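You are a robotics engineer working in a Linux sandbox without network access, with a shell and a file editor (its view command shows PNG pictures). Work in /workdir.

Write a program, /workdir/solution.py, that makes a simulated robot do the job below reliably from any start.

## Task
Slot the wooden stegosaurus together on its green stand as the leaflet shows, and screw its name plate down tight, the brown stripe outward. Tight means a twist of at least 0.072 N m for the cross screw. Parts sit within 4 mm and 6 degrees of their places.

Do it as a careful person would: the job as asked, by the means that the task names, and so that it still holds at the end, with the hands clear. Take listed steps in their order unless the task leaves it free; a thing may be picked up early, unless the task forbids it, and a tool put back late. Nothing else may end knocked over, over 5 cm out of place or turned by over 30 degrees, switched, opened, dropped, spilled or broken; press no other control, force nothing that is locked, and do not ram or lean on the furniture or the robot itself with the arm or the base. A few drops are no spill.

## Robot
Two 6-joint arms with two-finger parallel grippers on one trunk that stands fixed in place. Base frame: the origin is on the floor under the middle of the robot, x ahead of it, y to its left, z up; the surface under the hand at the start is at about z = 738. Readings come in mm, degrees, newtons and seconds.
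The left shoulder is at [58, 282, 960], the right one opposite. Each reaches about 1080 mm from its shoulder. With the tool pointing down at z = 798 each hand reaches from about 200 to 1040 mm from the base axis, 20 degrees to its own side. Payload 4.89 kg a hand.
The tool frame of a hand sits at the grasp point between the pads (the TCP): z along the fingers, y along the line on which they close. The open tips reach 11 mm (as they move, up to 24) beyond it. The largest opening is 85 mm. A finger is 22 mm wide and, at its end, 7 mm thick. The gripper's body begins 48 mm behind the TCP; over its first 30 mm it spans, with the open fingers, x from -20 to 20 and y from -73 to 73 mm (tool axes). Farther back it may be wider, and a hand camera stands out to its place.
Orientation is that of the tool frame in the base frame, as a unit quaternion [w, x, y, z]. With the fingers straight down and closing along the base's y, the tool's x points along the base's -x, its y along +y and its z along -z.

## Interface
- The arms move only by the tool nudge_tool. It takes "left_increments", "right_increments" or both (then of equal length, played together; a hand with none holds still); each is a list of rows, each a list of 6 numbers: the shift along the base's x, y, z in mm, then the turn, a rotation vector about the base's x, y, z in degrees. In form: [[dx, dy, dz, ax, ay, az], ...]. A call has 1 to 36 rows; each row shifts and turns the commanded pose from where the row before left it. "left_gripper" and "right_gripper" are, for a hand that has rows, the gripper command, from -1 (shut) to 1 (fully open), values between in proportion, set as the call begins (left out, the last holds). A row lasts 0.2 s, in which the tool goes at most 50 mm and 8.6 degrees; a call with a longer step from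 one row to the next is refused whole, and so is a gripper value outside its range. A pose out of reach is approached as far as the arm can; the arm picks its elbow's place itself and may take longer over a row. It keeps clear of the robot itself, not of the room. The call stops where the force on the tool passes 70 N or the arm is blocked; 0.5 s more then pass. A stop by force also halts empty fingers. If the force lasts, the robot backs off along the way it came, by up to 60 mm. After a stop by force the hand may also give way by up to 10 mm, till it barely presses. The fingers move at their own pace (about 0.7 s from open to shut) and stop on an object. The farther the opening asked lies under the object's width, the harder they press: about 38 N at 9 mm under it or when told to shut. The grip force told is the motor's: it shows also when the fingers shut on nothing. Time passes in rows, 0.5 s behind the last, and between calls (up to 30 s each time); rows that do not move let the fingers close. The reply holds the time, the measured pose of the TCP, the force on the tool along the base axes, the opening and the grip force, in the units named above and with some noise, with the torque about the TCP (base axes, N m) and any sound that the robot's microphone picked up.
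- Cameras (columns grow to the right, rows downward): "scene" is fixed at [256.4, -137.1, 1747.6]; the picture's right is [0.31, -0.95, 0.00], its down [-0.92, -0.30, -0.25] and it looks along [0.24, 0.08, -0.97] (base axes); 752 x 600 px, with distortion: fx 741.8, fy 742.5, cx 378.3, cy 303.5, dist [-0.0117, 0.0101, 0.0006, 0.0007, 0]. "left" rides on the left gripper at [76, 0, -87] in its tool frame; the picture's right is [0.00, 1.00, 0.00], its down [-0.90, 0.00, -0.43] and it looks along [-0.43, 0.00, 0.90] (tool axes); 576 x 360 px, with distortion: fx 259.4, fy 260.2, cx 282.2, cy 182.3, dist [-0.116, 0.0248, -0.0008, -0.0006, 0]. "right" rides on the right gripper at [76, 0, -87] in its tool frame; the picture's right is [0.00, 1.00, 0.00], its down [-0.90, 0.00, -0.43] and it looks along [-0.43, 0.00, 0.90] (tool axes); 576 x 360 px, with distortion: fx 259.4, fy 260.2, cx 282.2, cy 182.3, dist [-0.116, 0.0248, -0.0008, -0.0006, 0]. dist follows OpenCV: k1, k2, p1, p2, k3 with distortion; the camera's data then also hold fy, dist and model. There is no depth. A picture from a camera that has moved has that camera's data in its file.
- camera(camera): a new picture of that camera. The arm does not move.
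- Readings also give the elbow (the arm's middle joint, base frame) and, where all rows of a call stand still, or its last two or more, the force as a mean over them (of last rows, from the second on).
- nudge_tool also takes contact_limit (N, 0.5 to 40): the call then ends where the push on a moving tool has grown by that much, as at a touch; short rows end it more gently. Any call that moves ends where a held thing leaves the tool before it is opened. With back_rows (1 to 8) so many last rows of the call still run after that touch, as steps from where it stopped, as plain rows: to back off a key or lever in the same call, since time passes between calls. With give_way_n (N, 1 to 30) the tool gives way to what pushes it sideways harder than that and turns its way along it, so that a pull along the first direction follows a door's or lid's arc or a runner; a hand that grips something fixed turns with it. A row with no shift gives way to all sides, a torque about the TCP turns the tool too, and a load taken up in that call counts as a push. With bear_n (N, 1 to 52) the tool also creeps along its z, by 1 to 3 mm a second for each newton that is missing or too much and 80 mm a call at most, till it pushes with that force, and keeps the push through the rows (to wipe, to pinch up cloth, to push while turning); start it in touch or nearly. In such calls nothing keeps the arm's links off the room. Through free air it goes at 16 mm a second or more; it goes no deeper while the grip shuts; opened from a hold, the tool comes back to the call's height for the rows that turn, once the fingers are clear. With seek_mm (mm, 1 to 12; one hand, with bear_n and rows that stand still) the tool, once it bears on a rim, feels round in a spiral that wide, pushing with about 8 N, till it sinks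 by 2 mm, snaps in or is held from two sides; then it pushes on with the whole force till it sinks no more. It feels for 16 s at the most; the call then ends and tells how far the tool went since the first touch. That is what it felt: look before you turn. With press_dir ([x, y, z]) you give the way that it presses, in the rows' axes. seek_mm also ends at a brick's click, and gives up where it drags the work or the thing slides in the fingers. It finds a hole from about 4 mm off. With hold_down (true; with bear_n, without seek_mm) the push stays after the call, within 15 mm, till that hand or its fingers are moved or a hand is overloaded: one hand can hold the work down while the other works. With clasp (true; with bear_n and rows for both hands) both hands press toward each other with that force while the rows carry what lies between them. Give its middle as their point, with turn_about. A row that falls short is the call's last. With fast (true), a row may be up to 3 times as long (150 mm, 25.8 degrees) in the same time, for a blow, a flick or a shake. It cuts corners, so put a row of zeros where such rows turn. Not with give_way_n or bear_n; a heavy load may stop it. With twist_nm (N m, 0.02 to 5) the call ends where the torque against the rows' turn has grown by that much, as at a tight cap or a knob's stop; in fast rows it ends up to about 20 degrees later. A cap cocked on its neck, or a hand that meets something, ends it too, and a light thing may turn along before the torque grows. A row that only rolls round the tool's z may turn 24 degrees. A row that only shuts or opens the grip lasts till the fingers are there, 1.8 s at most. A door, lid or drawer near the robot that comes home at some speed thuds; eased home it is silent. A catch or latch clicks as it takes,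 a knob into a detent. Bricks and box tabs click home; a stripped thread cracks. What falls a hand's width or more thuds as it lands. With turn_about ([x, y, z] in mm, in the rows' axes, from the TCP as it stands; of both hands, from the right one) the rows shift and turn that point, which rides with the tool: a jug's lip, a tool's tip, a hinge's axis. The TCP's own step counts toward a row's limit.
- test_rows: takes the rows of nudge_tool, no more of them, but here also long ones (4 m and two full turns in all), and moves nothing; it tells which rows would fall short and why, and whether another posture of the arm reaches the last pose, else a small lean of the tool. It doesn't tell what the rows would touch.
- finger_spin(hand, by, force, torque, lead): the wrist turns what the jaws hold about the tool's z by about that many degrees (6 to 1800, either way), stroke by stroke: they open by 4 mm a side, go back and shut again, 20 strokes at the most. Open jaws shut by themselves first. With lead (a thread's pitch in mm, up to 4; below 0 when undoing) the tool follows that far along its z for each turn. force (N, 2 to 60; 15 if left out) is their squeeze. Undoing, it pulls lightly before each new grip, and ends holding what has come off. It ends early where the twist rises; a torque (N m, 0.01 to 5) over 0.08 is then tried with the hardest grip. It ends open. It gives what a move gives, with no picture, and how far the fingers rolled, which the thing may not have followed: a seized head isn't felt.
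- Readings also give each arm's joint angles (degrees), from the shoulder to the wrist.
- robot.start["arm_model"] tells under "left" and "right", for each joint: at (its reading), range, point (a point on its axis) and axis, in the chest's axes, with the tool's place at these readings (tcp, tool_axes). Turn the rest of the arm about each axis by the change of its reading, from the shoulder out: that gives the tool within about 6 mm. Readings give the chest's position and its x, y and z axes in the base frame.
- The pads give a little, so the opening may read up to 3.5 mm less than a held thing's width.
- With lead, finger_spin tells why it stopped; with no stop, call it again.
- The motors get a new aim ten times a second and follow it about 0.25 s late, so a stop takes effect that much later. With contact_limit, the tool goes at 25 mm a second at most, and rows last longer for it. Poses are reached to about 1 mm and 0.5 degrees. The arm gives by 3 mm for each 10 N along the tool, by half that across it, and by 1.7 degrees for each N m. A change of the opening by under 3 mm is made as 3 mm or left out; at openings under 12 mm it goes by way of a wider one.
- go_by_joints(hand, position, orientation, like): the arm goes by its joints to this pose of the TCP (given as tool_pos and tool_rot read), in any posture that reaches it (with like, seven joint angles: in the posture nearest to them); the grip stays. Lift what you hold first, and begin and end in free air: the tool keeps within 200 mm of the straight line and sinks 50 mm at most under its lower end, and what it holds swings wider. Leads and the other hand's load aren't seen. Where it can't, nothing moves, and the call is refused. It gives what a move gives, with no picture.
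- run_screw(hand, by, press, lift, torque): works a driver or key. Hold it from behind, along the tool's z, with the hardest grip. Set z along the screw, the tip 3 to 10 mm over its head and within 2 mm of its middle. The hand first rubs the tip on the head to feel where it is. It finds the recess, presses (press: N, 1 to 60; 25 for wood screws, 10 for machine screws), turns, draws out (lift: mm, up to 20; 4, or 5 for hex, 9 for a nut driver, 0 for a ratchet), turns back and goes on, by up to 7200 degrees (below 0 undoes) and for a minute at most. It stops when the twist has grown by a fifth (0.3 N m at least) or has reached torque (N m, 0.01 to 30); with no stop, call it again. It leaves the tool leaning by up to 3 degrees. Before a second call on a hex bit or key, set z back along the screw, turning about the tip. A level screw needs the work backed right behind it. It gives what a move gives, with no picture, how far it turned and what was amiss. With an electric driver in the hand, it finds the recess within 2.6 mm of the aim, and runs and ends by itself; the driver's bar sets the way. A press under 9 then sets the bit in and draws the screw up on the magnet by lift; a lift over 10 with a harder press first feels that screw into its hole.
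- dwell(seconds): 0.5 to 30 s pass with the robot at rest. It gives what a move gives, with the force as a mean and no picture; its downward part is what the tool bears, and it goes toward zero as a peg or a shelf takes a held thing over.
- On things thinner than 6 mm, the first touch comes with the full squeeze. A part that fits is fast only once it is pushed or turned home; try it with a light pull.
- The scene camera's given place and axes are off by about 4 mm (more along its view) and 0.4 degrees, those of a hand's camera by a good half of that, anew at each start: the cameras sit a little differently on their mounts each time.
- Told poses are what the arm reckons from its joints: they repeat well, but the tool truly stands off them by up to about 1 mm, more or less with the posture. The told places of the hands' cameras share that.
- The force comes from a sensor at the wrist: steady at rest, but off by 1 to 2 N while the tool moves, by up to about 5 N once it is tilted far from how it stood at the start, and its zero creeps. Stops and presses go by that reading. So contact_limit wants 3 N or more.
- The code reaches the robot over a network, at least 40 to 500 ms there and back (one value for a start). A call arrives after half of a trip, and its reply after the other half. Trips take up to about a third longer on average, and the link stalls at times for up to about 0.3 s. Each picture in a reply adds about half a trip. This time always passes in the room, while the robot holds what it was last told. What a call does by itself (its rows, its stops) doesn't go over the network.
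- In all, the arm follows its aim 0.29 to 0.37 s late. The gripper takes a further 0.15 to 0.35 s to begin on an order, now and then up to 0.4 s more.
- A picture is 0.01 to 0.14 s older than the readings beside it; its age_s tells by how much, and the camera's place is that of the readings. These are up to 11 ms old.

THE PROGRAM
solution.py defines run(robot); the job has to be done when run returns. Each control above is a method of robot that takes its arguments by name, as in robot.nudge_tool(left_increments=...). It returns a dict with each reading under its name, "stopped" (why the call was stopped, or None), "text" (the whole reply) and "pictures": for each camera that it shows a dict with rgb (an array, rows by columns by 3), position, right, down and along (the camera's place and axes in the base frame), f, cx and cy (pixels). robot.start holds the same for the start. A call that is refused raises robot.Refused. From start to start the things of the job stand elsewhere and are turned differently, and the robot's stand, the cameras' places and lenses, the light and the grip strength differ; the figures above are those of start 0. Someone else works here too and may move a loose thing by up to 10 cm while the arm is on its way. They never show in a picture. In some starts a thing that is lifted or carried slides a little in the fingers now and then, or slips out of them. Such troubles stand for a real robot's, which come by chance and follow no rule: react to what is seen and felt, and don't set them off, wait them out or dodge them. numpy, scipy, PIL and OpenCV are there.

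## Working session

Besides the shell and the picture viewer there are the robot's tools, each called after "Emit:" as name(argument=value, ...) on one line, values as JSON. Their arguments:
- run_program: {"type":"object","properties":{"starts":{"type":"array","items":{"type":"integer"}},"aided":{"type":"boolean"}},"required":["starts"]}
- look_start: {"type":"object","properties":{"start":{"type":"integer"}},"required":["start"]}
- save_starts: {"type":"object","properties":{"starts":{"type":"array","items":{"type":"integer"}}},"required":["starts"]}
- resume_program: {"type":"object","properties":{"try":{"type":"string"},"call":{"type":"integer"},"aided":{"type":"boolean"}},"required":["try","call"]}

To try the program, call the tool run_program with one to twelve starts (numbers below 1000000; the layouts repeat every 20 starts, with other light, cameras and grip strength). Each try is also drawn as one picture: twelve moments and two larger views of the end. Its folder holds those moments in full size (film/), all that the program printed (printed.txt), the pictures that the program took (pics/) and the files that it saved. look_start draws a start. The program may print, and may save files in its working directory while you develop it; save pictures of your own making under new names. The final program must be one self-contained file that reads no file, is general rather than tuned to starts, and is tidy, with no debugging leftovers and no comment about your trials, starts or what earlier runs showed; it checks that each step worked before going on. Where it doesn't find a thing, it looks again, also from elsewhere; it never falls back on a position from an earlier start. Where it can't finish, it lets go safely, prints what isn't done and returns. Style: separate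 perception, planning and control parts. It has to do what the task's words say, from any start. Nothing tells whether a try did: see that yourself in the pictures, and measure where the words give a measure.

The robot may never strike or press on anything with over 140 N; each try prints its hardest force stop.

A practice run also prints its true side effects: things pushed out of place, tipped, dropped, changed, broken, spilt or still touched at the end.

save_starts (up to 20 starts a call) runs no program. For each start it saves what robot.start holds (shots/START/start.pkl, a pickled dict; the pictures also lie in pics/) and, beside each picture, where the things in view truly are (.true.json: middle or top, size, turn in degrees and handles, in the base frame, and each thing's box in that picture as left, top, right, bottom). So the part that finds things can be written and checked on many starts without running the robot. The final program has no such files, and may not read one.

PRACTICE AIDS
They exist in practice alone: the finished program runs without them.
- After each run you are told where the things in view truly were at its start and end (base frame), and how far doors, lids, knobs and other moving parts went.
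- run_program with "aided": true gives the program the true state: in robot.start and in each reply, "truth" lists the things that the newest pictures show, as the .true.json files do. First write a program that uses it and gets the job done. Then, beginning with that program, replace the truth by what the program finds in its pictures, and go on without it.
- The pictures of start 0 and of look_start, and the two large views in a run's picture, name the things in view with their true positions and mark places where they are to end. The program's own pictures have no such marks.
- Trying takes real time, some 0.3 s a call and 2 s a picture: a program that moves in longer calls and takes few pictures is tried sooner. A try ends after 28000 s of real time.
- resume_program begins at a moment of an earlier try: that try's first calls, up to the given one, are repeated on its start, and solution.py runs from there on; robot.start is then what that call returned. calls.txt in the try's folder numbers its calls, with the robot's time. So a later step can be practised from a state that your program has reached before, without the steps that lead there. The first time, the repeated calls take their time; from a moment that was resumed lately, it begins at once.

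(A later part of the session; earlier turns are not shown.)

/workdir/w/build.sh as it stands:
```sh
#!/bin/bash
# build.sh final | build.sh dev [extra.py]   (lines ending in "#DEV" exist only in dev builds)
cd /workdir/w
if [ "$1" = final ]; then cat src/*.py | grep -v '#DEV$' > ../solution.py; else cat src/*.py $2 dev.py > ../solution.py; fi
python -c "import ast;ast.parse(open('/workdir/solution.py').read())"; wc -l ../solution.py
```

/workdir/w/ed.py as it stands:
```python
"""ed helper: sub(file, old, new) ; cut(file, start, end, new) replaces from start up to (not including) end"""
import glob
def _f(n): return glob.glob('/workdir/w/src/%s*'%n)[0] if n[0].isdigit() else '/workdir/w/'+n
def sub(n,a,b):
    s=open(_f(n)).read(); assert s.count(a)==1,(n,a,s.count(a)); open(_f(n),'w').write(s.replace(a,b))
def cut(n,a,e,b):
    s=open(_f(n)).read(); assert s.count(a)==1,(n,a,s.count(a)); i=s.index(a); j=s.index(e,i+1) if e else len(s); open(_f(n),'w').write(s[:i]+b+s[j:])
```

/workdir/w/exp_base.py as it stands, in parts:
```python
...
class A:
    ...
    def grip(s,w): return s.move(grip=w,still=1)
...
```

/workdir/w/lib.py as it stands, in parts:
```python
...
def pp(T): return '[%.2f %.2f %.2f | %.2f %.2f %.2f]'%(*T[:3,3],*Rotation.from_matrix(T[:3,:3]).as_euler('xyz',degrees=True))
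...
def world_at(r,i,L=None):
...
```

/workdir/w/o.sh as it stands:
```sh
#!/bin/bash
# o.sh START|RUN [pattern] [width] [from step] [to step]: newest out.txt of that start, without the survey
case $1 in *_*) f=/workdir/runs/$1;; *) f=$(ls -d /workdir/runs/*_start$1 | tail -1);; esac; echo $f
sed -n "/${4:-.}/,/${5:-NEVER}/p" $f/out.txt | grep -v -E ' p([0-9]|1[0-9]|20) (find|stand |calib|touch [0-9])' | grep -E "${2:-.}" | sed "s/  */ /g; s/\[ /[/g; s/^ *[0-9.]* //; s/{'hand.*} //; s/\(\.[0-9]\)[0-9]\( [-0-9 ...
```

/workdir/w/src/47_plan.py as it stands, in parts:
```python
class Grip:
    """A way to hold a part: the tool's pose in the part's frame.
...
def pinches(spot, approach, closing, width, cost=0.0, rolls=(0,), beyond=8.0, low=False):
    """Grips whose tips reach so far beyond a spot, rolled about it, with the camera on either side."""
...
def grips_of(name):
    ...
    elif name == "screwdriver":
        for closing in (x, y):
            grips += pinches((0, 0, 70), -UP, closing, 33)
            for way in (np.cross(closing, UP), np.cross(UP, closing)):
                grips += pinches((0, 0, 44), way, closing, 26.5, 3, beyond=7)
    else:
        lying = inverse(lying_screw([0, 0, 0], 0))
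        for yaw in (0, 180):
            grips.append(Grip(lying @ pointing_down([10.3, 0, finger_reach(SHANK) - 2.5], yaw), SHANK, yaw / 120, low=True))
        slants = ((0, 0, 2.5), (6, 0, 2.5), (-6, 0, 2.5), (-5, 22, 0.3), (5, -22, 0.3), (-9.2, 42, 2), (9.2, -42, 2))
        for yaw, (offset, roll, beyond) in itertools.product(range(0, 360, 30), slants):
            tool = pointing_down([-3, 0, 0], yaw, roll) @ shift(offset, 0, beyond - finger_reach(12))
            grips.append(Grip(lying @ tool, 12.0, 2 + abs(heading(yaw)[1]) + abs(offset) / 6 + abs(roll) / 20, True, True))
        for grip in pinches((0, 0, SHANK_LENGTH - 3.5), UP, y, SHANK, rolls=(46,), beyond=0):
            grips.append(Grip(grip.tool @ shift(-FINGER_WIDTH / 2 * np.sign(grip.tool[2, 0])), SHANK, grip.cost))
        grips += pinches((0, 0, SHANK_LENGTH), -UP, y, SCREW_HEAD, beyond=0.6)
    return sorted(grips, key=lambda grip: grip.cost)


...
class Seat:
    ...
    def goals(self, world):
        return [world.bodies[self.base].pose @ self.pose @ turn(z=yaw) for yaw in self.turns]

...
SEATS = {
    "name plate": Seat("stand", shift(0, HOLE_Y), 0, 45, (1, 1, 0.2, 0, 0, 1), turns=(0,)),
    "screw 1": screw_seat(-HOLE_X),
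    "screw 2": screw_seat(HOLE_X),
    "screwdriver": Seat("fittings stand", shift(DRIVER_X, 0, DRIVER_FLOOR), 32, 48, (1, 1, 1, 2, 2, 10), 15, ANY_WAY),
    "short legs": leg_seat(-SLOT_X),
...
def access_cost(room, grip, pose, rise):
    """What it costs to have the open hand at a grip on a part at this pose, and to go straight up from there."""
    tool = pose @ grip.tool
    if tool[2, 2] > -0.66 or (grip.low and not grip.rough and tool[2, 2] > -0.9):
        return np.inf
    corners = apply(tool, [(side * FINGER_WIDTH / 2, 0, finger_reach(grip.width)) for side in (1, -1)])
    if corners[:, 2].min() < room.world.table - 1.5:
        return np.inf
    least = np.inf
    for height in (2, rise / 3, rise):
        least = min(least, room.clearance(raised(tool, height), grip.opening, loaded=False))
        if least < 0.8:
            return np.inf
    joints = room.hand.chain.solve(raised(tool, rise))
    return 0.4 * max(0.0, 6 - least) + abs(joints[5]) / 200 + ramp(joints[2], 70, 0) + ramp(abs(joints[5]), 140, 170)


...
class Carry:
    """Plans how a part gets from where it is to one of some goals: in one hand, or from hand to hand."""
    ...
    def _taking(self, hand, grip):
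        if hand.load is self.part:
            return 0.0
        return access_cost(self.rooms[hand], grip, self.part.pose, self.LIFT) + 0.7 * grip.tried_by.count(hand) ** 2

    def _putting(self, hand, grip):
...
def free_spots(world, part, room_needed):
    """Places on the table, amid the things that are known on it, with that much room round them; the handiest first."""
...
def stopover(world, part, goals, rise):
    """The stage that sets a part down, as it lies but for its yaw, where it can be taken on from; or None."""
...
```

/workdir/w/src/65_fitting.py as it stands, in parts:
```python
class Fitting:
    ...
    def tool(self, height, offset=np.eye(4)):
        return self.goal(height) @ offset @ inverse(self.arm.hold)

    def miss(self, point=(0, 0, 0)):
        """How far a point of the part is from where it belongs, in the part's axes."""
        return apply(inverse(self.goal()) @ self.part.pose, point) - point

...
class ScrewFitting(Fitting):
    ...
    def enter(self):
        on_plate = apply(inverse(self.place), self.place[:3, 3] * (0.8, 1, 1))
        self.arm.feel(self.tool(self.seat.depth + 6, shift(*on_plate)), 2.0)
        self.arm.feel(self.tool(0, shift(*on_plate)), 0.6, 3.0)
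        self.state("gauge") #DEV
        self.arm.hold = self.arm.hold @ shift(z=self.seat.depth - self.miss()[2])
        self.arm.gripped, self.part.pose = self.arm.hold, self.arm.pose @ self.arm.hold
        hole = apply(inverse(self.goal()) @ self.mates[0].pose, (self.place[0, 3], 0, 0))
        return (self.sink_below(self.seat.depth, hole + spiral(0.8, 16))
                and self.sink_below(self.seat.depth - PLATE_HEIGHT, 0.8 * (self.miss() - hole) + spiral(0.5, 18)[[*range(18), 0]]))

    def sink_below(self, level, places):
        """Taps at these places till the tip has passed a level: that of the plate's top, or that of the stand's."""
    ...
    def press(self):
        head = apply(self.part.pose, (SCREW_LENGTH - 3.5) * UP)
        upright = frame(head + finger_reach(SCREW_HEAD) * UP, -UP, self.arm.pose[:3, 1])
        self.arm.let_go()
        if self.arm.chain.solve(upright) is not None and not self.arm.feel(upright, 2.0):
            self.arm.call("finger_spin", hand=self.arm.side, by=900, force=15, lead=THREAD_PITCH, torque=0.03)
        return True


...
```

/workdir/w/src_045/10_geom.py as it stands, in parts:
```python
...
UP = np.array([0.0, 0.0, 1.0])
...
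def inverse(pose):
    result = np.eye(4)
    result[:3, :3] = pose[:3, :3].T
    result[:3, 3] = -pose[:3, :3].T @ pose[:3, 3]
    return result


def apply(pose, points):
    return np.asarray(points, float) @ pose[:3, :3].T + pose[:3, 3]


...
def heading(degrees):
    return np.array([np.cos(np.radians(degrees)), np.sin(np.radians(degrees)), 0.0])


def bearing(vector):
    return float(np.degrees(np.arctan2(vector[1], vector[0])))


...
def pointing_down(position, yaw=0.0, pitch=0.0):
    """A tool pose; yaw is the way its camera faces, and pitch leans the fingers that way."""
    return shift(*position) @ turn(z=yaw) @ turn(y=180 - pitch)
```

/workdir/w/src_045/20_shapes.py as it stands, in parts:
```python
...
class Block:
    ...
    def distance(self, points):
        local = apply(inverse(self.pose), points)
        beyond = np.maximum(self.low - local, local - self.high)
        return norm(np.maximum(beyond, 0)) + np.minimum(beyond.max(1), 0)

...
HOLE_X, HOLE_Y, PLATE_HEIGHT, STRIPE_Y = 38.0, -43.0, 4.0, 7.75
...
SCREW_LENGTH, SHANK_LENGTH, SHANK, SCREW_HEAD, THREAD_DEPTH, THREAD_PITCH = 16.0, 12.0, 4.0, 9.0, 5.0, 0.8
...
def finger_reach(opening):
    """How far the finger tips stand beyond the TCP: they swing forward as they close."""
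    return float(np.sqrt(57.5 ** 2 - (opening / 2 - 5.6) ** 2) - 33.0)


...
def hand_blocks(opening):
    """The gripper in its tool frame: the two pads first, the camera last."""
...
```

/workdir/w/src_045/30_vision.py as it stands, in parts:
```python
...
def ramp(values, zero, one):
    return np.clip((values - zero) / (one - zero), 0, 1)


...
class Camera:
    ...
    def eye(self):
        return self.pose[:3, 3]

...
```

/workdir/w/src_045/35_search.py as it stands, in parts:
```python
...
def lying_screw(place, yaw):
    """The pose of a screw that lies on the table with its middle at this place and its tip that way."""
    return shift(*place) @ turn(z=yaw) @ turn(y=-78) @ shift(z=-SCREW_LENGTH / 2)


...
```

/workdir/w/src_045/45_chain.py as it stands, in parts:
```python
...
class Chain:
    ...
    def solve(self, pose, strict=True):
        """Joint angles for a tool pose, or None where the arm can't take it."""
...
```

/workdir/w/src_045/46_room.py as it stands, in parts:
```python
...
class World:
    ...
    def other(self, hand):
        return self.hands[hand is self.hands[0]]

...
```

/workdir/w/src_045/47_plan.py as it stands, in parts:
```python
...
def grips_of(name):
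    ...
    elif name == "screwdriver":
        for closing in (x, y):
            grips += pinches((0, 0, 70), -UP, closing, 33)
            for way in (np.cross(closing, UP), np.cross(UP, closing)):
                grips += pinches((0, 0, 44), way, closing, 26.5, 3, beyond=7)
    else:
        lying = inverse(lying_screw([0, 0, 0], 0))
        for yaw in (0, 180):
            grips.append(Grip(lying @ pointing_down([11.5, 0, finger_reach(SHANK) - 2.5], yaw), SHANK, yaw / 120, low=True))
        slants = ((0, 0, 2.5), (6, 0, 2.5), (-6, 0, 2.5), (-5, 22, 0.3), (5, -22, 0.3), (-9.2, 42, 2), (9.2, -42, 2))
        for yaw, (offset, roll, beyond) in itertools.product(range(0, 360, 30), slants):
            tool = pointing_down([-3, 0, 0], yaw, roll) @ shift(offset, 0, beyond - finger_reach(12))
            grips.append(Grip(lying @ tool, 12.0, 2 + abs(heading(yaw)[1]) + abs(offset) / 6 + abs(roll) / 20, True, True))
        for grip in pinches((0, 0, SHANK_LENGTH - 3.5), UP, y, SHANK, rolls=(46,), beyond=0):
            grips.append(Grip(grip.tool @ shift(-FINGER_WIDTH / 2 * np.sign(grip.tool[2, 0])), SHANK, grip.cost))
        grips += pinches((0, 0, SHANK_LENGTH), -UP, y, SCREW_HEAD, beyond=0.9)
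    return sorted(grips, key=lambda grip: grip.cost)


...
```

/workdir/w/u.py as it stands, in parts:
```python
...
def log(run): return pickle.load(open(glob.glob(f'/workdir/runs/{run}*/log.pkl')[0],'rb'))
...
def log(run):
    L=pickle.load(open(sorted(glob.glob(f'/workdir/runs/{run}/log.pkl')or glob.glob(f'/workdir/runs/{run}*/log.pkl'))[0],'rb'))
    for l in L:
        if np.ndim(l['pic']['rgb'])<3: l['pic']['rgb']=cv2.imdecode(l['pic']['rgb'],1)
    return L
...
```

```bash
cd /workdir/w; cat src/46_room.py; cat t42.py; ./o.sh 045_start89 . 170 "STEP fit screw" | tail -30
```

```text
class Hand:
    """The state of an arm: its gripper, its camera, its load and the pose that it is bound for.

    Hold is the load's pose in the tool frame as last seen, and gripped the one that it had when it was taken or last slid.
    """

    LINK_RADIUS = 58.0

    def __init__(self, side, start):
        self.side, self.outward = side, 1 if side == "left" else -1
        chest = frame(start["chest position"], start["chest axes"][2], start["chest axes"][1])
        self.chain = Chain(start["arm_model"][side], chest)
        self.load = self.hold = self.gripped = self.bound = None
        self.offset = np.eye(4)
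        self.read(start)
        self.lens = start["pictures"][side]
        self.mount, self.correction = inverse(self.pose) @ camera_pose(self.lens), np.eye(4)

    def read(self, reply):
        told = shift(*reply[f"{self.side}_tool_pos"])
        told[:3, :3] = Rotation.from_quat(np.roll(reply[f"{self.side}_tool_rot"], -1)).as_matrix()
        self.pose = told @ self.offset
        self.width = float(reply[f"{self.side}_width"])
        self.opening = float(np.clip(round(self.width), 0, FULL_OPENING))
        self.force = np.array(reply[f"{self.side}_contact_force"], float)
        self.torque = np.array(reply[f"{self.side}_torque"], float)
        if self.load:
            self.load.pose = self.pose @ self.hold

    def limbs(self, joints):
        """Points along the middle of the upper arm, of the forearm and of the wrist."""
        corners = self.chain.forward(joints)[1]
        upper_arm = [corners[0], corners[1], corners[2] + corners[1] - corners[0], corners[2]]
        return [np.vstack([np.linspace(a, b, int(norm(b - a) / 40) + 2) for a, b in zip(line, line[1:])])
                for line in (upper_arm, corners[2:4], corners[3:])]

    def balls(self, pose):
        """The arm as an obstacle: rows of x, y, z and radius."""
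        limbs = np.vstack(self.limbs(self.chain.solve(pose, strict=False)))
        return np.vstack([as_balls(apply(pose, hand_skin(self.opening)), 8), as_balls(limbs, self.LINK_RADIUS + 15)])

    def screens(self, other, pose=None):
        """The blocks of both hands that may stand in the view of this one's camera."""
        pose = self.pose if pose is None else pose
        own = [(block.moved(pose), 0.4 if i < 2 else 2.0) for i, block in enumerate(hand_blocks(self.opening)[:-3])]
        return own + [(block.moved(other.pose), 0.8 if i < 2 else 2.5) for i, block in enumerate(hand_blocks(other.opening))]


def as_balls(points, radius):
    return np.c_[points, np.full(len(points), radius)]


class World:
    """All that is known: the height of the table, the bodies by name, and the two hands."""

    def __init__(self, hands):
        self.hands, self.table, self.bodies = hands, USUAL_TABLE, {}
        self.bench = shift(600, 0, USUAL_TABLE)
        self.fence = as_balls(np.linspace((0, 0, 700), (0, 0, 1300), 20), 60)

    def fence_off(self):
        """Marks the workplaces to either side as taken: by low things in front and by tall ones at the back."""
        stand, leaflet = self.bodies["stand"], self.bodies.get("leaflet")
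        yaws = [bearing(body.pose[:3, 0]) % 180 - 90 for body in (stand, leaflet) if body]
        self.bench = shift(*stand.middle[:2], self.table) @ turn(z=np.mean(yaws))
        grid = itertools.product(range(-160, 480, 40), range(460, 800, 40), range(0, 300, 40), (1, -1))
        points = [(x, side * y, z) for x, y, z, side in grid if z < 1.4 * (x - 150) or (z == 0 and y > 500)]
        self.fence = np.vstack([self.fence, as_balls(apply(self.bench, points), 30)])

    def parking(self, hand, far=False):
        x, y, height = (330, 720, 380) if far else (430, 480, 340)
        return pointing_down([x, hand.outward * y, self.table + height])

    def other(self, hand):
        return self.hands[hand is self.hands[0]]

    def besides(self, *bodies):
        return [body for body in self.bodies.values() if body not in bodies]

    def group(self, body):
        """The body, followed by all that it bears."""
        return [body] + [rider for other in self.bodies.values() if other.base is body for rider in self.group(other)]

    def move(self, body, pose):
        motion = pose @ inverse(body.pose)
        for member in self.group(body):
            moved = motion @ member.pose
            member.pose = frame(moved[:3, 3], moved[:3, 2], moved[:3, 1])

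    def enter(self, body):
        """Takes note of a body that was found and of what it sits in; what it bore is taken to have moved with it."""
        known = self.bodies.setdefault(body.name, body)
        self.move(known, body.pose)
        known.base, known.lost = None, False
        holder, seat = self.bodies.get(HOLDERS.get(body.name)), SEATS.get(body.name)
        if holder and known.pose[2, 2] > 0.99 and holder.shape.box.moved(holder.pose).distance([known.pose[:3, 3]])[0] < 0:
            known.base = holder
        elif seat and seat.is_ready(self) and seat.has_entered(self, known):
            known.base = self.bodies[seat.base]
        return known


class Room:
    """The free space of one hand: among the bodies and the other arm, which is taken to be parked if the hand is alone."""

    MARGIN = 14.0

    def __init__(self, world, hand, without=(), alone=False):
        self.world, self.hand = world, hand
        bodies = world.besides(hand.load, *without)
        balls = [as_balls(body.cloud, 12 if body.name == "leaflet" else 0) for body in bodies]
        other = world.other(hand)
        poses = [world.parking(other)] if alone else [other.pose, other.bound]
        self.balls = np.vstack([world.fence, *balls, *[other.balls(pose) for pose in poses if pose is not None]])

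    def clearance(self, pose, opening=None, loaded=True):
        """The least distance from the arm and its load to anything else; far below zero out of reach."""
        hand = self.hand
        joints = hand.chain.solve(pose)
        if joints is None:
            return -1000.0
        opening = hand.opening if opening is None else opening
        upper_arm, forearm, wrist = hand.limbs(joints)
        skin, links = apply(pose, hand_skin(opening)), np.vstack([forearm, wrist])
        least = min(skin[:, 2].min(), links[:, 2].min() - hand.LINK_RADIUS) - self.world.table
        least = min(least, min(cdist(skin, upper_arm).min(), cdist(wrist, upper_arm).min() - hand.LINK_RADIUS) - 85)
        high = self.balls[self.balls[:, 2] + self.balls[:, 3] > links[:, 2].min() - 2 * hand.LINK_RADIUS]
        if len(high):
            least = min(least, (cdist(links, high[:, :3]) - high[:, 3]).min() - hand.LINK_RADIUS)
        points = apply(inverse(pose), self.balls[:, :3])
        for block in hand_blocks(opening):
            near = norm(points - block.middle) - self.balls[:, 3] < block.radius + 2 * self.MARGIN
            if near.any():
                least = min(least, (block.distance(points[near]) - self.balls[near, 3]).min())
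        if hand.load and loaded:
            shape, points = hand.load.shape, apply(inverse(hand.hold), points)
            near = shape.box.distance(points) - self.balls[:, 3] < 2 * self.MARGIN
            least = (cdist(shape.cloud, points[near]) - self.balls[near, 3]).min(initial=least)
            least = min(least, apply(pose @ hand.hold, shape.cloud)[:, 2].min() - self.world.table)
        return float(min(least, 2 * self.MARGIN))

    def is_free(self, start, end, margin):
        return all(self.clearance(pose) >= margin for pose in self.hand.chain.way(start, end, 22, 12))

    def above(self, pose, height):
        """The pose at that height, drawn in or pushed out as far as the arm's reach demands."""
        inward = unit((self.hand.chain.points[0] - pose[:3, 3]) * (1, 1, 0))
        for distance in (0, 15, 30, -30, 60, -60, 100, 150):
            higher = shift(*(distance * inward + (height - pose[2, 3]) * UP)) @ pose
            if self.hand.chain.solve(higher) is not None:
                return higher
        return pose

    def route(self, goal, start=None):
        """The corners of a free way to the goal, as low as may be, or None."""
        start = self.hand.pose if start is None else start
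        leave, arrive = (min(self.clearance(pose) - 1.5, self.MARGIN / 2) for pose in (start, goal))
        if arrive < -3:
            return None
        short = gap(start, goal)[0] < 60
        if self.is_free(start, goal, min(leave, arrive) if short else self.MARGIN):
            return [goal]
        lowest = max(start[2, 3], goal[2, 3])
        for height in np.arange(lowest, max(lowest + 1, self.world.table + 430), 30):
            up, over = self.above(start, height), self.above(goal, height)
            if self.is_free(up, over, self.MARGIN) and self.is_free(start, up, leave) and self.is_free(over, goal, arrive):
                return [up, over, goal]
        return None

    def way_out(self):
        """For a hand that is hemmed in by the other arm, the corners of a way aside, to where it isn't; else none."""
        start, parking = self.hand.pose, self.world.parking(self.hand)
        if self.route(parking):
            return []
        toward, leave = bearing((parking - start)[:3, 3]), min(self.clearance(start) - 1.5, self.MARGIN / 3)
        for distance, swing, rise in itertools.product((60, 130, 220), (0, 45, -45, 90, -90, 135, -135), (40, 0, 90)):
            aside = shift(*distance * heading(toward + swing) + rise * UP) @ start
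            for corner in (blend(start, aside, 0.5), raised(start, rise)) if self.clearance(aside) > self.MARGIN else ():
                if self.is_free(start, corner, leave) and self.is_free(corner, aside, leave) and self.route(parking, aside):
                    return [corner, aside]
        return []

    def _outlooks(self, target, eye, yaws):
        """Tool poses that have the target in view from this eye, each with a cost."""
        mount = self.hand.mount
        for yaw, across, down in itertools.product(yaws, (0, -0.45, 0.45), (-0.15, -0.38)):
            upright = pointing_down([0, 0, 0], yaw)
            ray, wanted = (upright @ mount)[:3, :3] @ unit([across, down, 1]), unit(target - eye)
            lean = angle_between(ray, wanted)
            if lean < 50:
                pose = turn(*unit(np.cross(ray, wanted)) * lean) @ upright
                pose = shift(*(eye - (pose @ mount)[:3, 3])) @ pose
                yield lean / 30 + 1.5 * abs(across) - down + gap(pose, self.hand.pose)[1] / 120, pose

    def viewpoint(self, points, stations, subject=None, share=0.7, yaws=range(-180, 180, 30)):
        """A free pose from which the hand's camera sees that share of the points, else the most, else None.

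        A station is the camera's bearing, elevation and distance from the points; earlier ones are preferred.
        """
        target, hand = (points.min(0) + points.max(0)) / 2, self.hand
        options = []
        for rank, (azimuth, elevation, distance) in enumerate(stations):
            eye = target + distance * (np.cos(np.radians(elevation)) * heading(azimuth) + np.sin(np.radians(elevation)) * UP)
            outlooks = sorted(self._outlooks(target, eye, yaws), key=lambda option: option[0])[:14]
            options += [(cost + 0.4 * rank, pose) for cost, pose in outlooks]
        best, most = None, 0.0 if share else -1.0
        for _, pose in sorted(options, key=lambda option: option[0]):
            if self.clearance(pose) < self.MARGIN + 2 or hand.chain.solve(pose)[2] > 150:
                continue
            camera = Camera(hand.lens, pose @ hand.mount, hand.screens(self.world.other(hand), pose))
            seen = camera.shows(points, self.world.besides(subject)).mean()
            if seen > most + 0.05 and self.route(pose):
                best, most = pose, seen
                if seen >= share:
                    break
        return best
from lib import *
L=log('042_start89');w=world_at('042_start89',len(L)-1,L);p=w.bodies['screw 1'];seat=SEATS['screw 1']
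s=stopover(w,p,seat.goals(w),seat.rise);print(s and (s.hand.side,pp(p.pose@s.grip.tool),pp(s.pose),s.hand.chain.solve(p.pose@s.grip.tool)))
L=log('042_start87');w=world_at('042_start87',52,L);B=w.besides(w.bodies['screw 2']);b=find_screw('screw 2',np.array([531,-123,w.table+16+LYING_HEIGHT]),[mkpic(l) for l in L[50:53]],B);print(pp(b.pose),evidence(b,[mkpic(l) for l in L[50:53]],B))
p=w.enter(b);seat=SEATS['screw 2'];pl=Carry(w,p,seat.goals(w),seat.rise).plan();print(pl and [(x.hand.side,pp(x.grip.tool),pp(x.pose@x.grip.tool)) for x in pl])
G=[g for g in grips_of('screw 1') if not g.rough];print([(Carry._fit_together(a,b)) for a in G for b in G if a.width<b.width])
/workdir/runs/045_start89
c89 p29 STEP fit screw 1
c89 p29 stopover left [23.2 4.1 8.7 | -49.8 50.2 144.4] [491.9 31.1 731.6 | -0.0 -78.0 145.9]
c92 p29 TROUBLE the left arm has no free way
c93 p29 STEP fit screw 1
c93 p29 stopover left [23.2 4.1 8.7 | -49.8 50.2 144.4] [491.9 31.1 731.6 | -0.0 -78.0 145.9]
c94 p29 TROUBLE the left arm has no free way
c95 p29 STEP fit screw 1
c95 p29 stopover left [23.2 4.1 8.7 | -49.8 50.2 144.4] [491.9 31.1 731.6 | -0.0 -78.0 145.9]
c96 p29 TROUBLE the left arm has no free way
c97 p29 STEP fit screw 1
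c97 p29 stopover left [23.2 4.1 8.7 | -49.8 50.2 144.4] [491.9 31.1 731.6 | -0.0 -78.0 145.9]
c98 p29 TROUBLE the left arm has no free way
c100 p29 cpu 104.76
```

```bash
cd /workdir/w; python - <<'EOF'
from ed import *
sub('10','''def bearing(vector):''','''def spiral(spacing, count):
    """Places in a level plane, spread evenly from the origin outward."""
    return np.array([spacing * np.sqrt(i) * heading(137.5 * i) for i in range(count)])


def bearing(vector):''')
sub('65','head = apply(self.part.pose, (SCREW_LENGTH - 3.5) * UP)','head = apply(self.part.pose, (SHANK_LENGTH - 0.5 - max(0.0, self.miss()[2])) * UP)')
sub('65','''        return (self.sink_below(self.seat.depth, hole + spiral(0.8, 16))
                and self.sink_below(self.seat.depth - PLATE_HEIGHT, 0.8 * (self.miss() - hole) + spiral(0.5, 18)[[*range(18), 0]]))
''','''        if not self.sink_below(self.seat.depth, hole + spiral(0.8, 16)):
            return False
        middle = 0.8 * (self.miss() - hole)
        return self.sink_below(self.seat.depth - PLATE_HEIGHT, [*(middle + spiral(0.5, 18)), middle])
''')
sub('47','''    return 0.4 * max(0.0, 6 - least) + abs(joints[5]) / 200 + ramp(joints[2], 70, 0) + ramp(abs(joints[5]), 140, 170)
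''','''    strain = ramp(joints[2], 70, 0) + ramp(abs(joints[5]), 140, 170) + 2 * ramp(-room.hand.outward * tool[1, 3], 250, 500)
    return 0.4 * max(0.0, 6 - least) + abs(joints[5]) / 200 + strain
''')
sub('47','''        return access_cost(self.rooms[hand], grip, self.part.pose, self.LIFT) + 0.7 * grip.tried_by.count(hand) ** 2
''','''        doubt = 0.5 * grip.tried_by.count(hand) ** 2 + 0.2 * sum(other.tried_by.count(hand) for other in grips_of(self.part.name)) ** 2
        return access_cost(self.rooms[hand], grip, self.part.pose, self.LIFT) + doubt
''')
EOF
grep -n "def ramp" -A3 src/*.py; ./build.sh dev; sed -i 's/042_start89/045_start89/g' t42.py; python t42.py; cat t19.py
```

```text
src/30_vision.py:10:def ramp(values, zero, one):
src/30_vision.py-11-    return np.clip((values - zero) / (one - zero), 0, 1)
src/30_vision.py-12-
src/30_vision.py-13-
3092 ../solution.py
None
[529.50 -125.26 772.95 | 180.00 0.00 -0.96] 0.6274383250546168
[('right', '[9.90 0.00 -16.35 | 0.00 46.00 180.00]', '[528.06 -153.11 925.22 | 180.00 67.00 -90.00]'), ('left', '[0.00 0.00 35.89 | 180.00 0.00 180.00]', '[477.53 -208.92 790.14 | 179.93 0.03 121.94]')]
[False, False, False, False, True, True, True, True, True, True, True, True]
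from lib import *
import sys,time
def world_of(s):
    st=pickle.load(open('../shots/%d/start.pkl'%s,'rb'));T=[]
    for f in glob.glob('../shots/%d/pics/*.true.json'%s):
        j=json.load(open(f));T+=[t for t in (j if isinstance(j,list) else j['things']) if 'centre' in t]
    B=true_bodies([dict(truth=T)]);w=World([Hand(h,st) for h in('left','right')])
    if 'stand' not in B: return None,T
    w.table=B['stand'].pose[2,3]-16
    for n,b in B.items():
        if n.startswith('screw '): b.pose=lying_screw([*b.pose[:2,3],w.table+3.3],bearing(b.pose[:3,0]))
        w.bodies[n]=b
    for b in w.besides(): w.enter(b)
    w.fence_off();return w,T
if __name__=='__main__':
  for s in eval(sys.argv[1]):
    w,T=world_of(s);t=time.time()
    if not w: print(s,'no stand');continue
    o='%d stand %s'%(s,np.int32(w.bodies['stand'].middle[:2]))
    for n in ['name plate','screw 1','screw 2','t1','t2',*Job.WOODWORK][:int(sys.argv[2]) if len(sys.argv)>2 else 99]:
        seat=SEATS.get(n) or Tightening.seat_on(Body('screw '+n[1],None,None));p=w.bodies.get(n if n in SEATS else 'screwdriver')
        if not p: o+=' ?'+n[:2]+n[-1]
        else:
            pl=Carry(w,p,seat.goals(w),seat.rise).plan()
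            if pl: o+=' '+''.join(x.hand.side[0] for x in pl)+('%d'%round(pl[-1].grip.cost) if pl[-1].grip.cost>1.5 else '')
            else: o+=' [%s %s %s]'%(n,np.int32(p.middle[:2]),'stop' if stopover(w,p,seat.goals(w),seat.rise) else 'tow' if n=='backbone' and towing(w,p.root) else 'NO')
        if n in SEATS:
            p=w.bodies.setdefault(n,Body(n,shape_of(n),None));p.pose=seat.goals(w)[0];p.base=w.bodies[seat.base]
            if n in Job.WOODWORK and p and pl:
                a=pl[-1].hand;b=w.other(a);a.bound=pl[-1].pose@pl[-1].grip.tool;a.pose=raised(a.bound,seat.depth+5 if n in OVERHANGING else 12);a.opening=5.;b.opening=0.;b.pose=w.parking(b)
                room=Room(w,b);o+='('+n[:2]+':'
                for k in ANCHORS.get(n,('stand',)):
                    q=next((q for e,q in itertools.islice(pressing_ways(room,w.bodies[k]),40) if room.route(e)),None)
                    if q is None: o+='-'
                    else: o+='%s%d'%(k[0],(inverse(w.bodies['stand'].pose)@q@shift(z=24))[0,3]);break
                o+=')';a.bound=None
    print(o,'%.0fs'%(time.time()-t),flush=True)
```

```bash
cd /workdir/w; cat > t42.py <<'EOF'
from lib import *
for r in ('042_start89','045_start89'):
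    L=log(r);w=world_at(r,len(L)-1,L);p=w.bodies['screw 1'];seat=SEATS['screw 1']
    print(r,pp(p.pose),pp(w.bodies['screw 2'].pose),w.table,{n:np.int32(b.middle[:2]).tolist() for n,b in w.bodies.items() if not b.base})
    c=Carry(w,p,seat.goals(w),seat.rise)
    print([(h.side[0],i//2,round(c.taking(h,g),1)) for i,(h,g) in enumerate(c.options) if c.taking(h,g)<np.inf])
    print(np.int32(free_spots(w,p,p.shape.radius+15))[:,:2].tolist())
    s=stopover(w,p,seat.goals(w),seat.rise);print(s and (s.hand.side,pp(p.pose@s.grip.tool),pp(s.pose),s.hand.chain.solve(p.pose@s.grip.tool)))
EOF
python t42.py; cat src/45_chain.py; cat lib.py | grep -n "def world_at" -A16
```

```text
# ======================================================================================
# Planning: reach, free space, viewpoints and grips
# ======================================================================================
class Chain:
    """The joints of one arm, kept in the posture that it starts in."""

    def __init__(self, model, chest):
        self.used = [i for i, axis in enumerate(model["axis"]) if norm(axis) > 0.5]
        self.rest = np.array(model["at"], float)[self.used]
        self.limits = np.array(model["range"], float)[self.used] + [5, -5]
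        self.limits[2, 1], self.limits[4] = 157, (25, 150)
        self.points = apply(chest, np.array(model["point"])[self.used])
        self.axes = unit(np.array(model["axis"])[self.used]) @ chest[:3, :3].T
        self.rest_tool = chest @ frame(model["tcp"], model["tool_axes"][2], model["tool_axes"][1])

    def forward(self, joints):
        """The tool's pose, and a point on and the direction of each joint's axis."""
        motion, points, axes = np.eye(4), [], []
        for point, axis, angle in zip(self.points, self.axes, joints - self.rest):
            points.append(apply(motion, point))
            axes.append(motion[:3, :3] @ axis)
            step = turn(*axis * angle)
            step[:3, 3] = point - step[:3, :3] @ point
            motion = motion @ step
        return motion @ self.rest_tool, np.array(points), np.array(axes)

    def solve(self, pose, strict=True):
        """Joint angles for a tool pose, or None where the arm can't take it."""
        joints = self.rest.copy()
        for _ in range(40):
            tool, points, axes = self.forward(joints)
            miss = np.r_[(pose[:3, 3] - tool[:3, 3]) / 300, np.cross(tool[:3, 2], pose[:3, 2])]
            if norm(miss) < 1e-4:
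                break
            swing = axes[:5] - np.outer(axes[:5] @ tool[:3, 2], tool[:3, 2])
            slope = np.c_[np.cross(axes[:5], tool[:3, 3] - points[:5]) / 300, swing].T
            step = np.linalg.solve(slope.T @ slope + 1e-4 * np.eye(5), slope.T @ miss)
            joints[:5] += np.degrees(step) * min(1.0, 0.5 / np.abs(step).max())
        roll = np.arctan2(np.cross(tool[:3, 0], pose[:3, 0]) @ axes[5], tool[:3, 0] @ pose[:3, 0])
        joints[5] = (joints[5] + np.degrees(roll) + 180) % 360 - 180
        within = np.all(joints >= self.limits[:, 0]) and np.all(joints <= self.limits[:, 1])
        return joints if not strict or (within and norm(miss) < 1e-3) else None

    def way(self, start, end, step, swing):
        """Poses on the straight line from start to end, rolling the way round that the wrist can."""
        distance, angle = gap(start, end)
        first, last = self.solve(start, False), self.solve(end, False)
        if angle < 25 and abs(first[5] - last[5]) < 120:
            count = int(max(1, np.ceil(distance / step), np.ceil(angle / swing)))
            return [blend(start, end, (i + 1) / count) for i in range(count)]
        errors = [inverse(self.forward(joints)[0]) @ pose for joints, pose in ((first, start), (last, end))]
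        count = int(max(np.ceil(distance / step), np.ceil(angle / swing), 1))
        while True:
            poses = []
            for share in np.linspace(0, 1, count + 1):
                pose = self.forward(first + share * (last - first))[0] @ blend(*errors, share)
                pose[:3, 3] = start[:3, 3] + share * (end[:3, 3] - start[:3, 3])
                poses.append(pose)
            widest = max(gap(a, b)[1] for a, b in zip(poses, poses[1:]))
            if widest <= swing:
                return poses[1:]
            count = int(np.ceil(count * widest / swing))

50:def world_at(r,i,L=None):
51-    import pickle
52-    L=L or log(r);l=L[i];st=pickle.load(open('/workdir/runs/%s/start.pkl'%r,'rb'))
53-    w=World([Hand(s,st) for s in ('left','right')]);w.table=l['table']
54-    for n,T in l['bodies'].items(): w.bodies[n]=Body(n,shape_of(n),T)
55-    for n,b in l['bases'].items(): w.bodies[n].base=w.bodies.get(b)
56-    w.fence_off()
57-    for a in w.hands:
58-        a.correction=l['corr'][a.side]
59-        if a.side in l['loads']: a.load,a.hold=w.bodies[l['loads'][a.side][0]],l['loads'][a.side][1];a.gripped=a.hold
60-        a.read(l['st'])
61-    return wTraceback (most recent call last):
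  File "/workdir/w/t42.py", line 4, in <module>
    print(r,pp(p.pose),pp(w.bodies['screw 2'].pose),w.table,{n:np.int32(b.middle[:2]).tolist() for n,b in w.bodies.items() if not b.base})
                          ~~~~~~~~^^^^^^^^^^^
KeyError: 'screw 2'
```

```bash
cd /workdir/w; sed -i "s/,pp(w.bodies\['screw 2'\].pose)//" t42.py; python t42.py; ./o.sh 045_start89 "screw" 170 | head
```

```text
042_start89 [232.42 -322.49 731.37 | -0.00 -78.00 61.89] 729.7733453712345 {'stand': [427, -128], 'leaflet': [779, -198], 'backbone rest': [559, -102], 'long rack': [408, 115], 'short rack': [418, -362], 'fittings stand': [310, -238], 'head': [267, -6], 'screw 1': [228, -329]}
[('l', 73, np.float64(3.9)), ('r', 73, np.float64(0.3)), ('l', 76, np.float64(2.6)), ('r', 76, np.float64(0.6))]
[[498, 27], [436, 11], [357, 17], [333, -41], [521, -214], [495, -293], [298, 41], [270, -77], [437, -269], [377, -265], [264, -156]]
None
045_start89 [232.96 -322.79 731.32 | -0.00 -78.00 55.92] 729.6733453712345 {'stand': [427, -127], 'leaflet': [780, -199], 'backbone rest': [560, -102], 'long rack': [409, 115], 'short rack': [418, -362], 'fittings stand': [310, -238], 'head': [267, -7], 'screw 1': [228, -329]}
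[('l', 73, np.float64(1.8)), ('r', 73, np.float64(0.2)), ('l', 76, np.float64(0.7)), ('r', 76, np.float64(0.7))]
[[498, 27], [437, 11], [357, 17], [333, -40], [495, -292], [521, -214], [298, 41], [270, -76], [437, -268], [266, -136], [357, -263]]
None
/workdir/runs/045_start89
c78 p24 STEP find screw 1
c83 p26 screw [226.4 -331.8 732.9] 0.80 [232.9 -322.7 731.3 | -0.0 -78.0 55.9]
c83 p26 TRUTH oss screw [229 -329 734] y107 t78 rel[224. -172. -12.]; oss screw [432 6 734] y11 t78 rel[-134. -11. -12.]
c83 p26 STEP find screw 2
c89 p29 screw [428.9 8.6 732.9] 0.75 [437.4 0.8 731.2 | -0.0 -78.0 -42.4]
c89 p29 TRUTH oss screw [229 -329 734] y107 t78 rel[224. -172. -12.]; oss screw [432 6 734] y11 t78 rel[-134. -11. -12.]
c89 p29 STEP fit screw 1
c93 p29 STEP fit screw 1
c95 p29 STEP fit screw 1
```

```bash
cd /workdir/w; sed -n '/^def finger_reach/,$p' src/20_shapes.py; cat > t50.py <<'EOF'
from lib import *
lying=inverse(lying_screw([0,0,0],0));y=np.eye(3)[1]
for al in (11.5,11,10.6,10.3):
    for be in (0.9,0.6,0.2):
        a=Grip(lying@pointing_down([al,0,finger_reach(SHANK)-2.5],0),SHANK);b=pinches((0,0,SHANK_LENGTH),-UP,y,SCREW_HEAD,beyond=be)[0]
        skin=np.vstack([k.skin(5) for k in hand_blocks(a.opening)]);P=apply(inverse(b.tool)@a.tool,skin)
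        print(al,be,np.round([k.distance(P).min() for k in hand_blocks(b.opening)],1))
EOF
python t50.py
```

```text
def finger_reach(opening):
    """How far the finger tips stand beyond the TCP: they swing forward as they close."""
    return float(np.sqrt(57.5 ** 2 - (opening / 2 - 5.6) ** 2) - 33.0)


def bar(start, end, width, depth):
    """A block from one point to another, that wide along x and that deep across."""
    start, end = np.asarray(start, float), np.asarray(end, float)
    pose = frame(start, end - start, np.cross(end - start, [1, 1e-3, 0]))
    return Block(pose, [-width / 2, -depth / 2, -depth / 2], [width / 2, depth / 2, norm(end - start) + depth / 2])


@functools.cache
def hand_blocks(opening):
    """The gripper in its tool frame: the two pads first, the camera last."""
    tip, inner = finger_reach(opening), opening / 2
    knuckle, heel = (0, inner + 7.6, tip - 44.5), (0, inner + 25.6, tip - 51)
    crank = (0, np.interp(opening, [0, 22, 50, 85], [54, 60, 64, 64]), np.interp(opening, [0, 85], [-62, -87]))
    finger = [Block(np.eye(4), [-11, inner, tip - 37.5], [11, inner + 7, tip]),
              Block(np.eye(4), [-8, inner + 7, tip - 42], [8, inner + 13, tip - 6]),
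              bar(knuckle, heel, 28, 13), bar(knuckle, (0, 13.2, -77.5), 39, 13), bar(heel, crank, 28, 14)]
    blocks = [block.moved(side) for block in finger for side in (np.eye(4), turn(z=180))]
    return blocks + [Block(np.eye(4), [-19, -38, -102], [19, 38, -48]),
                     Block(np.eye(4), [-10, -crank[1], -92], [10, crank[1], crank[2]]),
                     Block(np.eye(4), [-39, -39, -300], [39, 39, -100]),
                     Block(np.eye(4), [-59, -20, -122], [-25, 20, -78]),
                     Block(np.eye(4), [39, -15, -126], [99, 15, -82])]


def finger_tips(opening):
    shape, tip = Shape(None, 2.0), finger_reach(opening)
    for side in (1, -1):
        shape.prism(rectangle(FINGER_WIDTH, 5.1, 0, side * (opening / 2 + 3.75)), tip - 37.5, tip - 1)
    return shape.done()


@functools.cache
def hand_skin(opening):
    """Points all over the gripper but for its pads."""
    return np.vstack([block.skin(14) for block in hand_blocks(opening)[2:]])
11.5 0.9 [  1.3   1.3   8.    8.   30.6  30.6  29.   29.   37.   37.   62.   73.4  48.9  24.4 116.5]
11.5 0.6 [  1.5   1.5   8.2   8.2  30.8  30.8  29.3  29.3  37.2  37.2  62.3  73.4  49.   24.4 116.8]
11.5 0.2 [  1.9   1.9   8.6   8.6  31.1  31.1  29.7  29.7  37.5  37.5  62.7  73.4  49.2  24.4 117.2]
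11 0.9 [  0.8   0.8   7.5   7.5  30.1  30.1  28.5  28.6  36.5  36.5  61.5  73.3  48.6  24.3 116. ]
11 0.6 [  1.    1.    7.7   7.7  30.3  30.4  28.8  28.8  36.7  36.7  61.8  73.3  48.7  24.3 116.3]
11 0.2 [  1.4   1.4   8.1   8.1  30.7  30.7  29.2  29.2  37.1  37.1  62.2  73.3  48.9  24.3 116.7]
10.6 0.9 [  0.4   0.4   7.1   7.1  29.8  29.8  28.2  28.2  36.2  36.2  61.1  73.2  48.4  24.2 115.6]
10.6 0.6 [  0.6   0.6   7.3   7.3  30.   30.   28.4  28.4  36.4  36.4  61.4  73.2  48.5  24.2 115.9]
10.6 0.2 [  1.    1.    7.7   7.7  30.3  30.3  28.8  28.8  36.7  36.7  61.8  73.2  48.6  24.2 116.3]
10.3 0.9 [  0.1   0.1   6.8   6.8  29.5  29.5  27.9  27.9  35.9  35.9  60.8  73.2  48.2  24.2 115.3]
10.3 0.6 [  0.3   0.3   7.1   7.1  29.7  29.7  28.1  28.1  36.1  36.1  61.1  73.2  48.3  24.2 115.6]
10.3 0.2 [  0.7   0.7   7.4   7.4  30.   30.   28.5  28.5  36.4  36.4  61.5  73.2  48.5  24.2 116. ]
```

```bash
cd /workdir/w; python - <<'EOF'
from ed import *
sub('47','pointing_down([10.3, 0,','pointing_down([11.5, 0,')
sub('47','SCREW_HEAD, beyond=0.6)','SCREW_HEAD, beyond=0.9)')
EOF
./build.sh dev; python t42.py; cat src/55_lookout.py
```

```text
3092 ../solution.py
042_start89 [232.42 -322.49 731.37 | -0.00 -78.00 61.89] 729.7733453712345 {'stand': [427, -128], 'leaflet': [779, -198], 'backbone rest': [559, -102], 'long rack': [408, 115], 'short rack': [418, -362], 'fittings stand': [310, -238], 'head': [267, -6], 'screw 1': [228, -329]}
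[('l', 73, np.float64(3.9)), ('r', 73, np.float64(0.3)), ('l', 76, np.float64(2.6)), ('r', 76, np.float64(0.6))]
[[498, 27], [436, 11], [357, 17], [333, -41], [521, -214], [495, -293], [298, 41], [270, -77], [437, -269], [377, -265], [264, -156]]
('right', '[227.05 -323.82 755.91 | 180.00 42.00 91.89]', '[491.47 30.87 731.75 | -0.00 -78.00 151.89]', array([ 31.81,  17.56, 154.53, 147.9 , 125.44, 127.76]))
045_start89 [232.96 -322.79 731.32 | -0.00 -78.00 55.92] 729.6733453712345 {'stand': [427, -127], 'leaflet': [780, -199], 'backbone rest': [560, -102], 'long rack': [409, 115], 'short rack': [418, -362], 'fittings stand': [310, -238], 'head': [267, -7], 'screw 1': [228, -329]}
[('l', 73, np.float64(1.8)), ('r', 73, np.float64(0.2)), ('l', 76, np.float64(0.7)), ('r', 76, np.float64(0.7))]
[[498, 27], [437, 11], [357, 17], [333, -40], [495, -292], [521, -214], [298, 41], [270, -76], [437, -268], [266, -136], [357, -263]]
('left', '[227.47 -323.56 755.86 | 180.00 42.00 85.92]', '[492.07 31.97 731.65 | -0.00 -78.00 145.92]', array([ 60.2 ,  51.62, 100.9 , 189.3 ,  68.1 , -26.51]))


class Lookout:
    """Takes the cameras about, and keeps the world up to date with what they see."""

    STOCK = ("leaflet", "backbone", "backbone rest", "orange rib", "yellow rib", "red rib", "blue rib", "tail spikes",
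             *RACKS, "tall legs", "short legs", "screwdriver", "fittings stand", "name plate", "head")
    OVERVIEW = [(180, 80, 440), (180, 70, 450), (180, 55, 450)]

    def __init__(self, rig):
        self.rig, self.world = rig, rig.world
        self.screw_places, self.examined = [], []

    def survey(self):
        """Calibrates both cameras on the stand and finds the things around it."""
        pictures = []
        for arm in self.rig.arms:
            arm.move(Room(self.world, arm).above(arm.pose, max(self.world.table + 340, arm.pose[2, 3])), opening=FULL_OPENING)
        for arm in self.rig.arms:
            self.rig.park(self.world.other(arm))
            pictures += self._calibrate(arm) + self._sweep(arm)
        chart = Chart(pictures, self.middle, 480)
        for name in self.STOCK:
            body = find(name, chart, self.world)
            if body:
                self.world.enter(body)
        for body in self.world.besides():
            self.world.enter(body)
        self.world.fence_off()
        self.screw_places = self._screw_places(pictures, self.middle, 430, thorough=False)

    def _screw_places(self, pictures, middle, span, thorough=True):
        """Where screws may lie: on the table or, in a thorough search, on the things that stand on it."""
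        bodies = [body for body in self.world.besides() if not body.lost]
        on_table = glints(pictures, middle, min(span, 430), bodies, thorough)
        on_tops = [place for body in bodies if thorough and body.name in ("stand", *HOLDERS.values())
                   for place in blots(pictures, body, bodies)[:2] if norm(place - middle) < span]
        places = [place for place in on_table[:2] + on_tops + on_table[2:]
                  if np.all(np.abs(apply(inverse(self.world.bench), place)[:2]) < (330, 430))]
        return sorted(places, key=lambda place: (sum(norm(place - other) < 15 for other in self.examined), norm(place - middle) > 45))

    @property
    def middle(self):
        return np.r_[self.world.bodies["stand"].middle[:2], self.world.table + LYING_HEIGHT]

    def _stand_places(self, arm):
        level = self.world.table + STAND_HEIGHT
        if "stand" in self.world.bodies:
            yield self.world.bodies["stand"].pose[:3, 3]
        yield from green_patches([Picture(data) for data in self.rig.robot.start["pictures"].values()], level)[:3]
        for y in (0, 300, -300):
            yield from green_patches(self.rig.look(arm, [650, y, level], self.OVERVIEW), level)[:2]

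    def _calibrate(self, arm):
        for place in self._stand_places(arm):
            _TAG[0] = "cal" #DEV
            pictures = self.rig.look(arm, place, self.OVERVIEW)
            stand = pictures and find_stand(pictures[0], place, self.world.table)
            if not stand:
                continue
            for yaw, elevation in ((-160, 88), (-90, 65), (0, 65), (45, 88), (90, 65)):
                stations = [(arm.outward * yaw + 180, elevation, 250), (180, 80, 250), (180, 65, 250)]
                pictures += self.rig.look(arm, stand.pose[:3, 3], stations, yaws=[arm.outward * yaw], subject=self.world.bodies.get("stand"))
            if calibrate(stand, pictures, 6) is None:
                continue
            stand.pose[2, 3] = self._touch(arm, stand.pose[:3, 3])
            correction = calibrate(stand, pictures, 0)
            if correction is not None:
                arm.correction, arm.offset = correction, finger_offset(arm, pictures)
                note("fingers", arm.offset) #DEV
                self.world.table = self.world.enter(stand).pose[2, 3] - STAND_HEIGHT
                return pictures
        raise Trouble("the stand wasn't found")

    def _touch(self, arm, place):
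        """The height at which the shut fingers meet a top at about this place, if they get there."""
        contact = pointing_down(place + finger_reach(0) * UP, arm.outward * 90)
        way = [Room(self.world, arm).above(contact, contact[2, 3] + height) for height in (120, 25)]
        if gap(way[1], contact)[0] > 45 or arm.chain.solve(way[1]) is None:
            return place[2]
        self.rig.travel(arm, way[0], opening=0)
        arm.move(way[1])
        touched = arm.feel(raised(way[1], -20)) or arm.feel(raised(way[1], -31), 1.0)
        height = arm.pose[2, 3] - finger_reach(0)
        note("touch", height, place[2], touched, arm.force) #DEV
        arm.move(way[1], way[0])
        arm.set_fingers(FULL_OPENING)
        return height if touched and abs(height - place[2]) < 5 else place[2]

    def _sweep(self, arm, swing=0):
        """Pictures of the arm's half of the table."""
        _TAG[0] = "sweep" #DEV
        ahead = bearing(self.world.bodies["stand"].pose[:3, 0]) % 180 - 90
        yaw, pictures = ahead + arm.outward * swing, []
        for forward, sideways, elevation in ((-100, 90, 80), (-70, 290, 70), (110, 290, 65), (140, 90, 65)):
            place = self.middle + forward * heading(ahead) + arm.outward * sideways * heading(ahead + 90)
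            stations = [(yaw + 180, elevation, 300), (yaw + 180, 88, 300), (180, 60, 330)]
            pictures += self.rig.look(arm, place + 30 * UP, stations, yaws=[yaw, yaw + 30, yaw - 30], share=0)
        return pictures

    def close_ups(self, points, distance, share=0.7):
        """Pictures of the points from several sides, by the nearer hand if it gets there."""
        _TAG[0] = "close" #DEV
        points = np.atleast_2d(points)
        for arm in sorted(self.rig.free_arms(), key=lambda arm: -arm.outward * points[0, 1]):
            self.rig.make_room(arm, points[0])
            pictures = []
            for azimuth in (180, 60, -60):
                stations = [(azimuth + swing, elevation, distance * scale) for scale in (1, 1.4)
                            for elevation in (65, 80, 50) for swing in (0, 35, -35)]
                pictures += self.rig.look(arm, points, stations, share=share)
            if pictures:
                return pictures
        return []

    def _searches(self, place):
        """Ever wider sets of pictures, each with the middle and the span of what it covers."""
        if place is not None:
            place = np.r_[place[:2], self.middle[2]]
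            yield self.close_ups(place + 60 * UP, 230), place, 220
        for swing in (0, -70, 70):
            pictures = []
            for arm in self.rig.free_arms():
                self.rig.park(self.world.other(arm))
                pictures += self.rig.look(arm, self.middle + 130 * UP, [(180 + swing, 80, 300)], share=0) + self._sweep(arm, swing)
            yield pictures, self.middle, 480

    def locate(self, name):
        """The body of that name, which is searched for unless its place is known."""
        known = self.world.bodies.get(name)
        if known and not known.lost:
            return known
        searches = self._searches(known.middle if known else None)
        body = self._search_screw(name, searches) if shape_of(name) is SHAPES["screw"] else self._search_part(name, searches)
        if not body:
            raise Trouble(f"the {name} wasn't found")
        return self.world.enter(body)

    def _find_again(self, name, chart):
        """Finds a thing, and takes one that is alike at both ends not to have been turned round."""
        body, known = find(name, chart, self.world, fallen=name in SEATS), self.world.bodies.get(name)
        if body and known and name in ("stand", *RACKS) and gap(body.pose, known.pose)[1] > 90:
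            body.pose = body.pose @ turn(z=180)
        return body

    def _search_part(self, name, searches):
        known = self.world.bodies.get(name)
        for pictures, middle, span in searches:
            if pictures:
                chart = Chart(pictures, middle, span)
                root = known and known.base and self._find_again(known.root.name, chart)
                if root:
                    self.world.enter(root)
                body = self._find_again(name, chart)
                note_truth(name) #DEV
                if body:
                    return body
        return None

    def _search_screw(self, name, searches):
        known = self.world.bodies.get(name)
        fresh = (place for pictures, middle, span in searches if pictures
                 for place in self._screw_places(pictures, middle, span)[:5])
        noted = (self.screw_places.pop(0) for _ in range(len(self.screw_places) * (not known)))
        for place in itertools.chain(noted, fresh):
            screw = find_screw(name, place, self.close_ups(place + circle(16, sides=6) @ np.eye(3)[:2], 150), self.world.besides(known))
            note_truth("cross") #DEV
            if screw:
                return screw
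            self.examined.append(place)
        return None

    def inspect(self, parts):
        """Fits parts that sit on the stand anew, from several sides; those that aren't there count as lost."""
        stand = self.locate("stand")
        points = np.vstack([part.cloud[::10] for part in parts])
        pictures = self.close_ups(points, max(200.0, 0.75 * norm(np.ptp(points, axis=0))), share=0.25)
        if not pictures:
            return
        fit_root(stand, pictures, [], self.world)
        if evidence(stand, pictures, self.world.besides()) < LIKELY:
            raise Missing(stand)
        for part in parts:
            fit_play(part, pictures, self.world)
            part.lost = evidence(part, pictures, self.world.besides()) < LIKELY
            note("inspected", part.name, evidence(part, pictures, self.world.besides()), inverse(SEATS[part.name].nearest(self.world, part)) @ part.pose) #DEV
```

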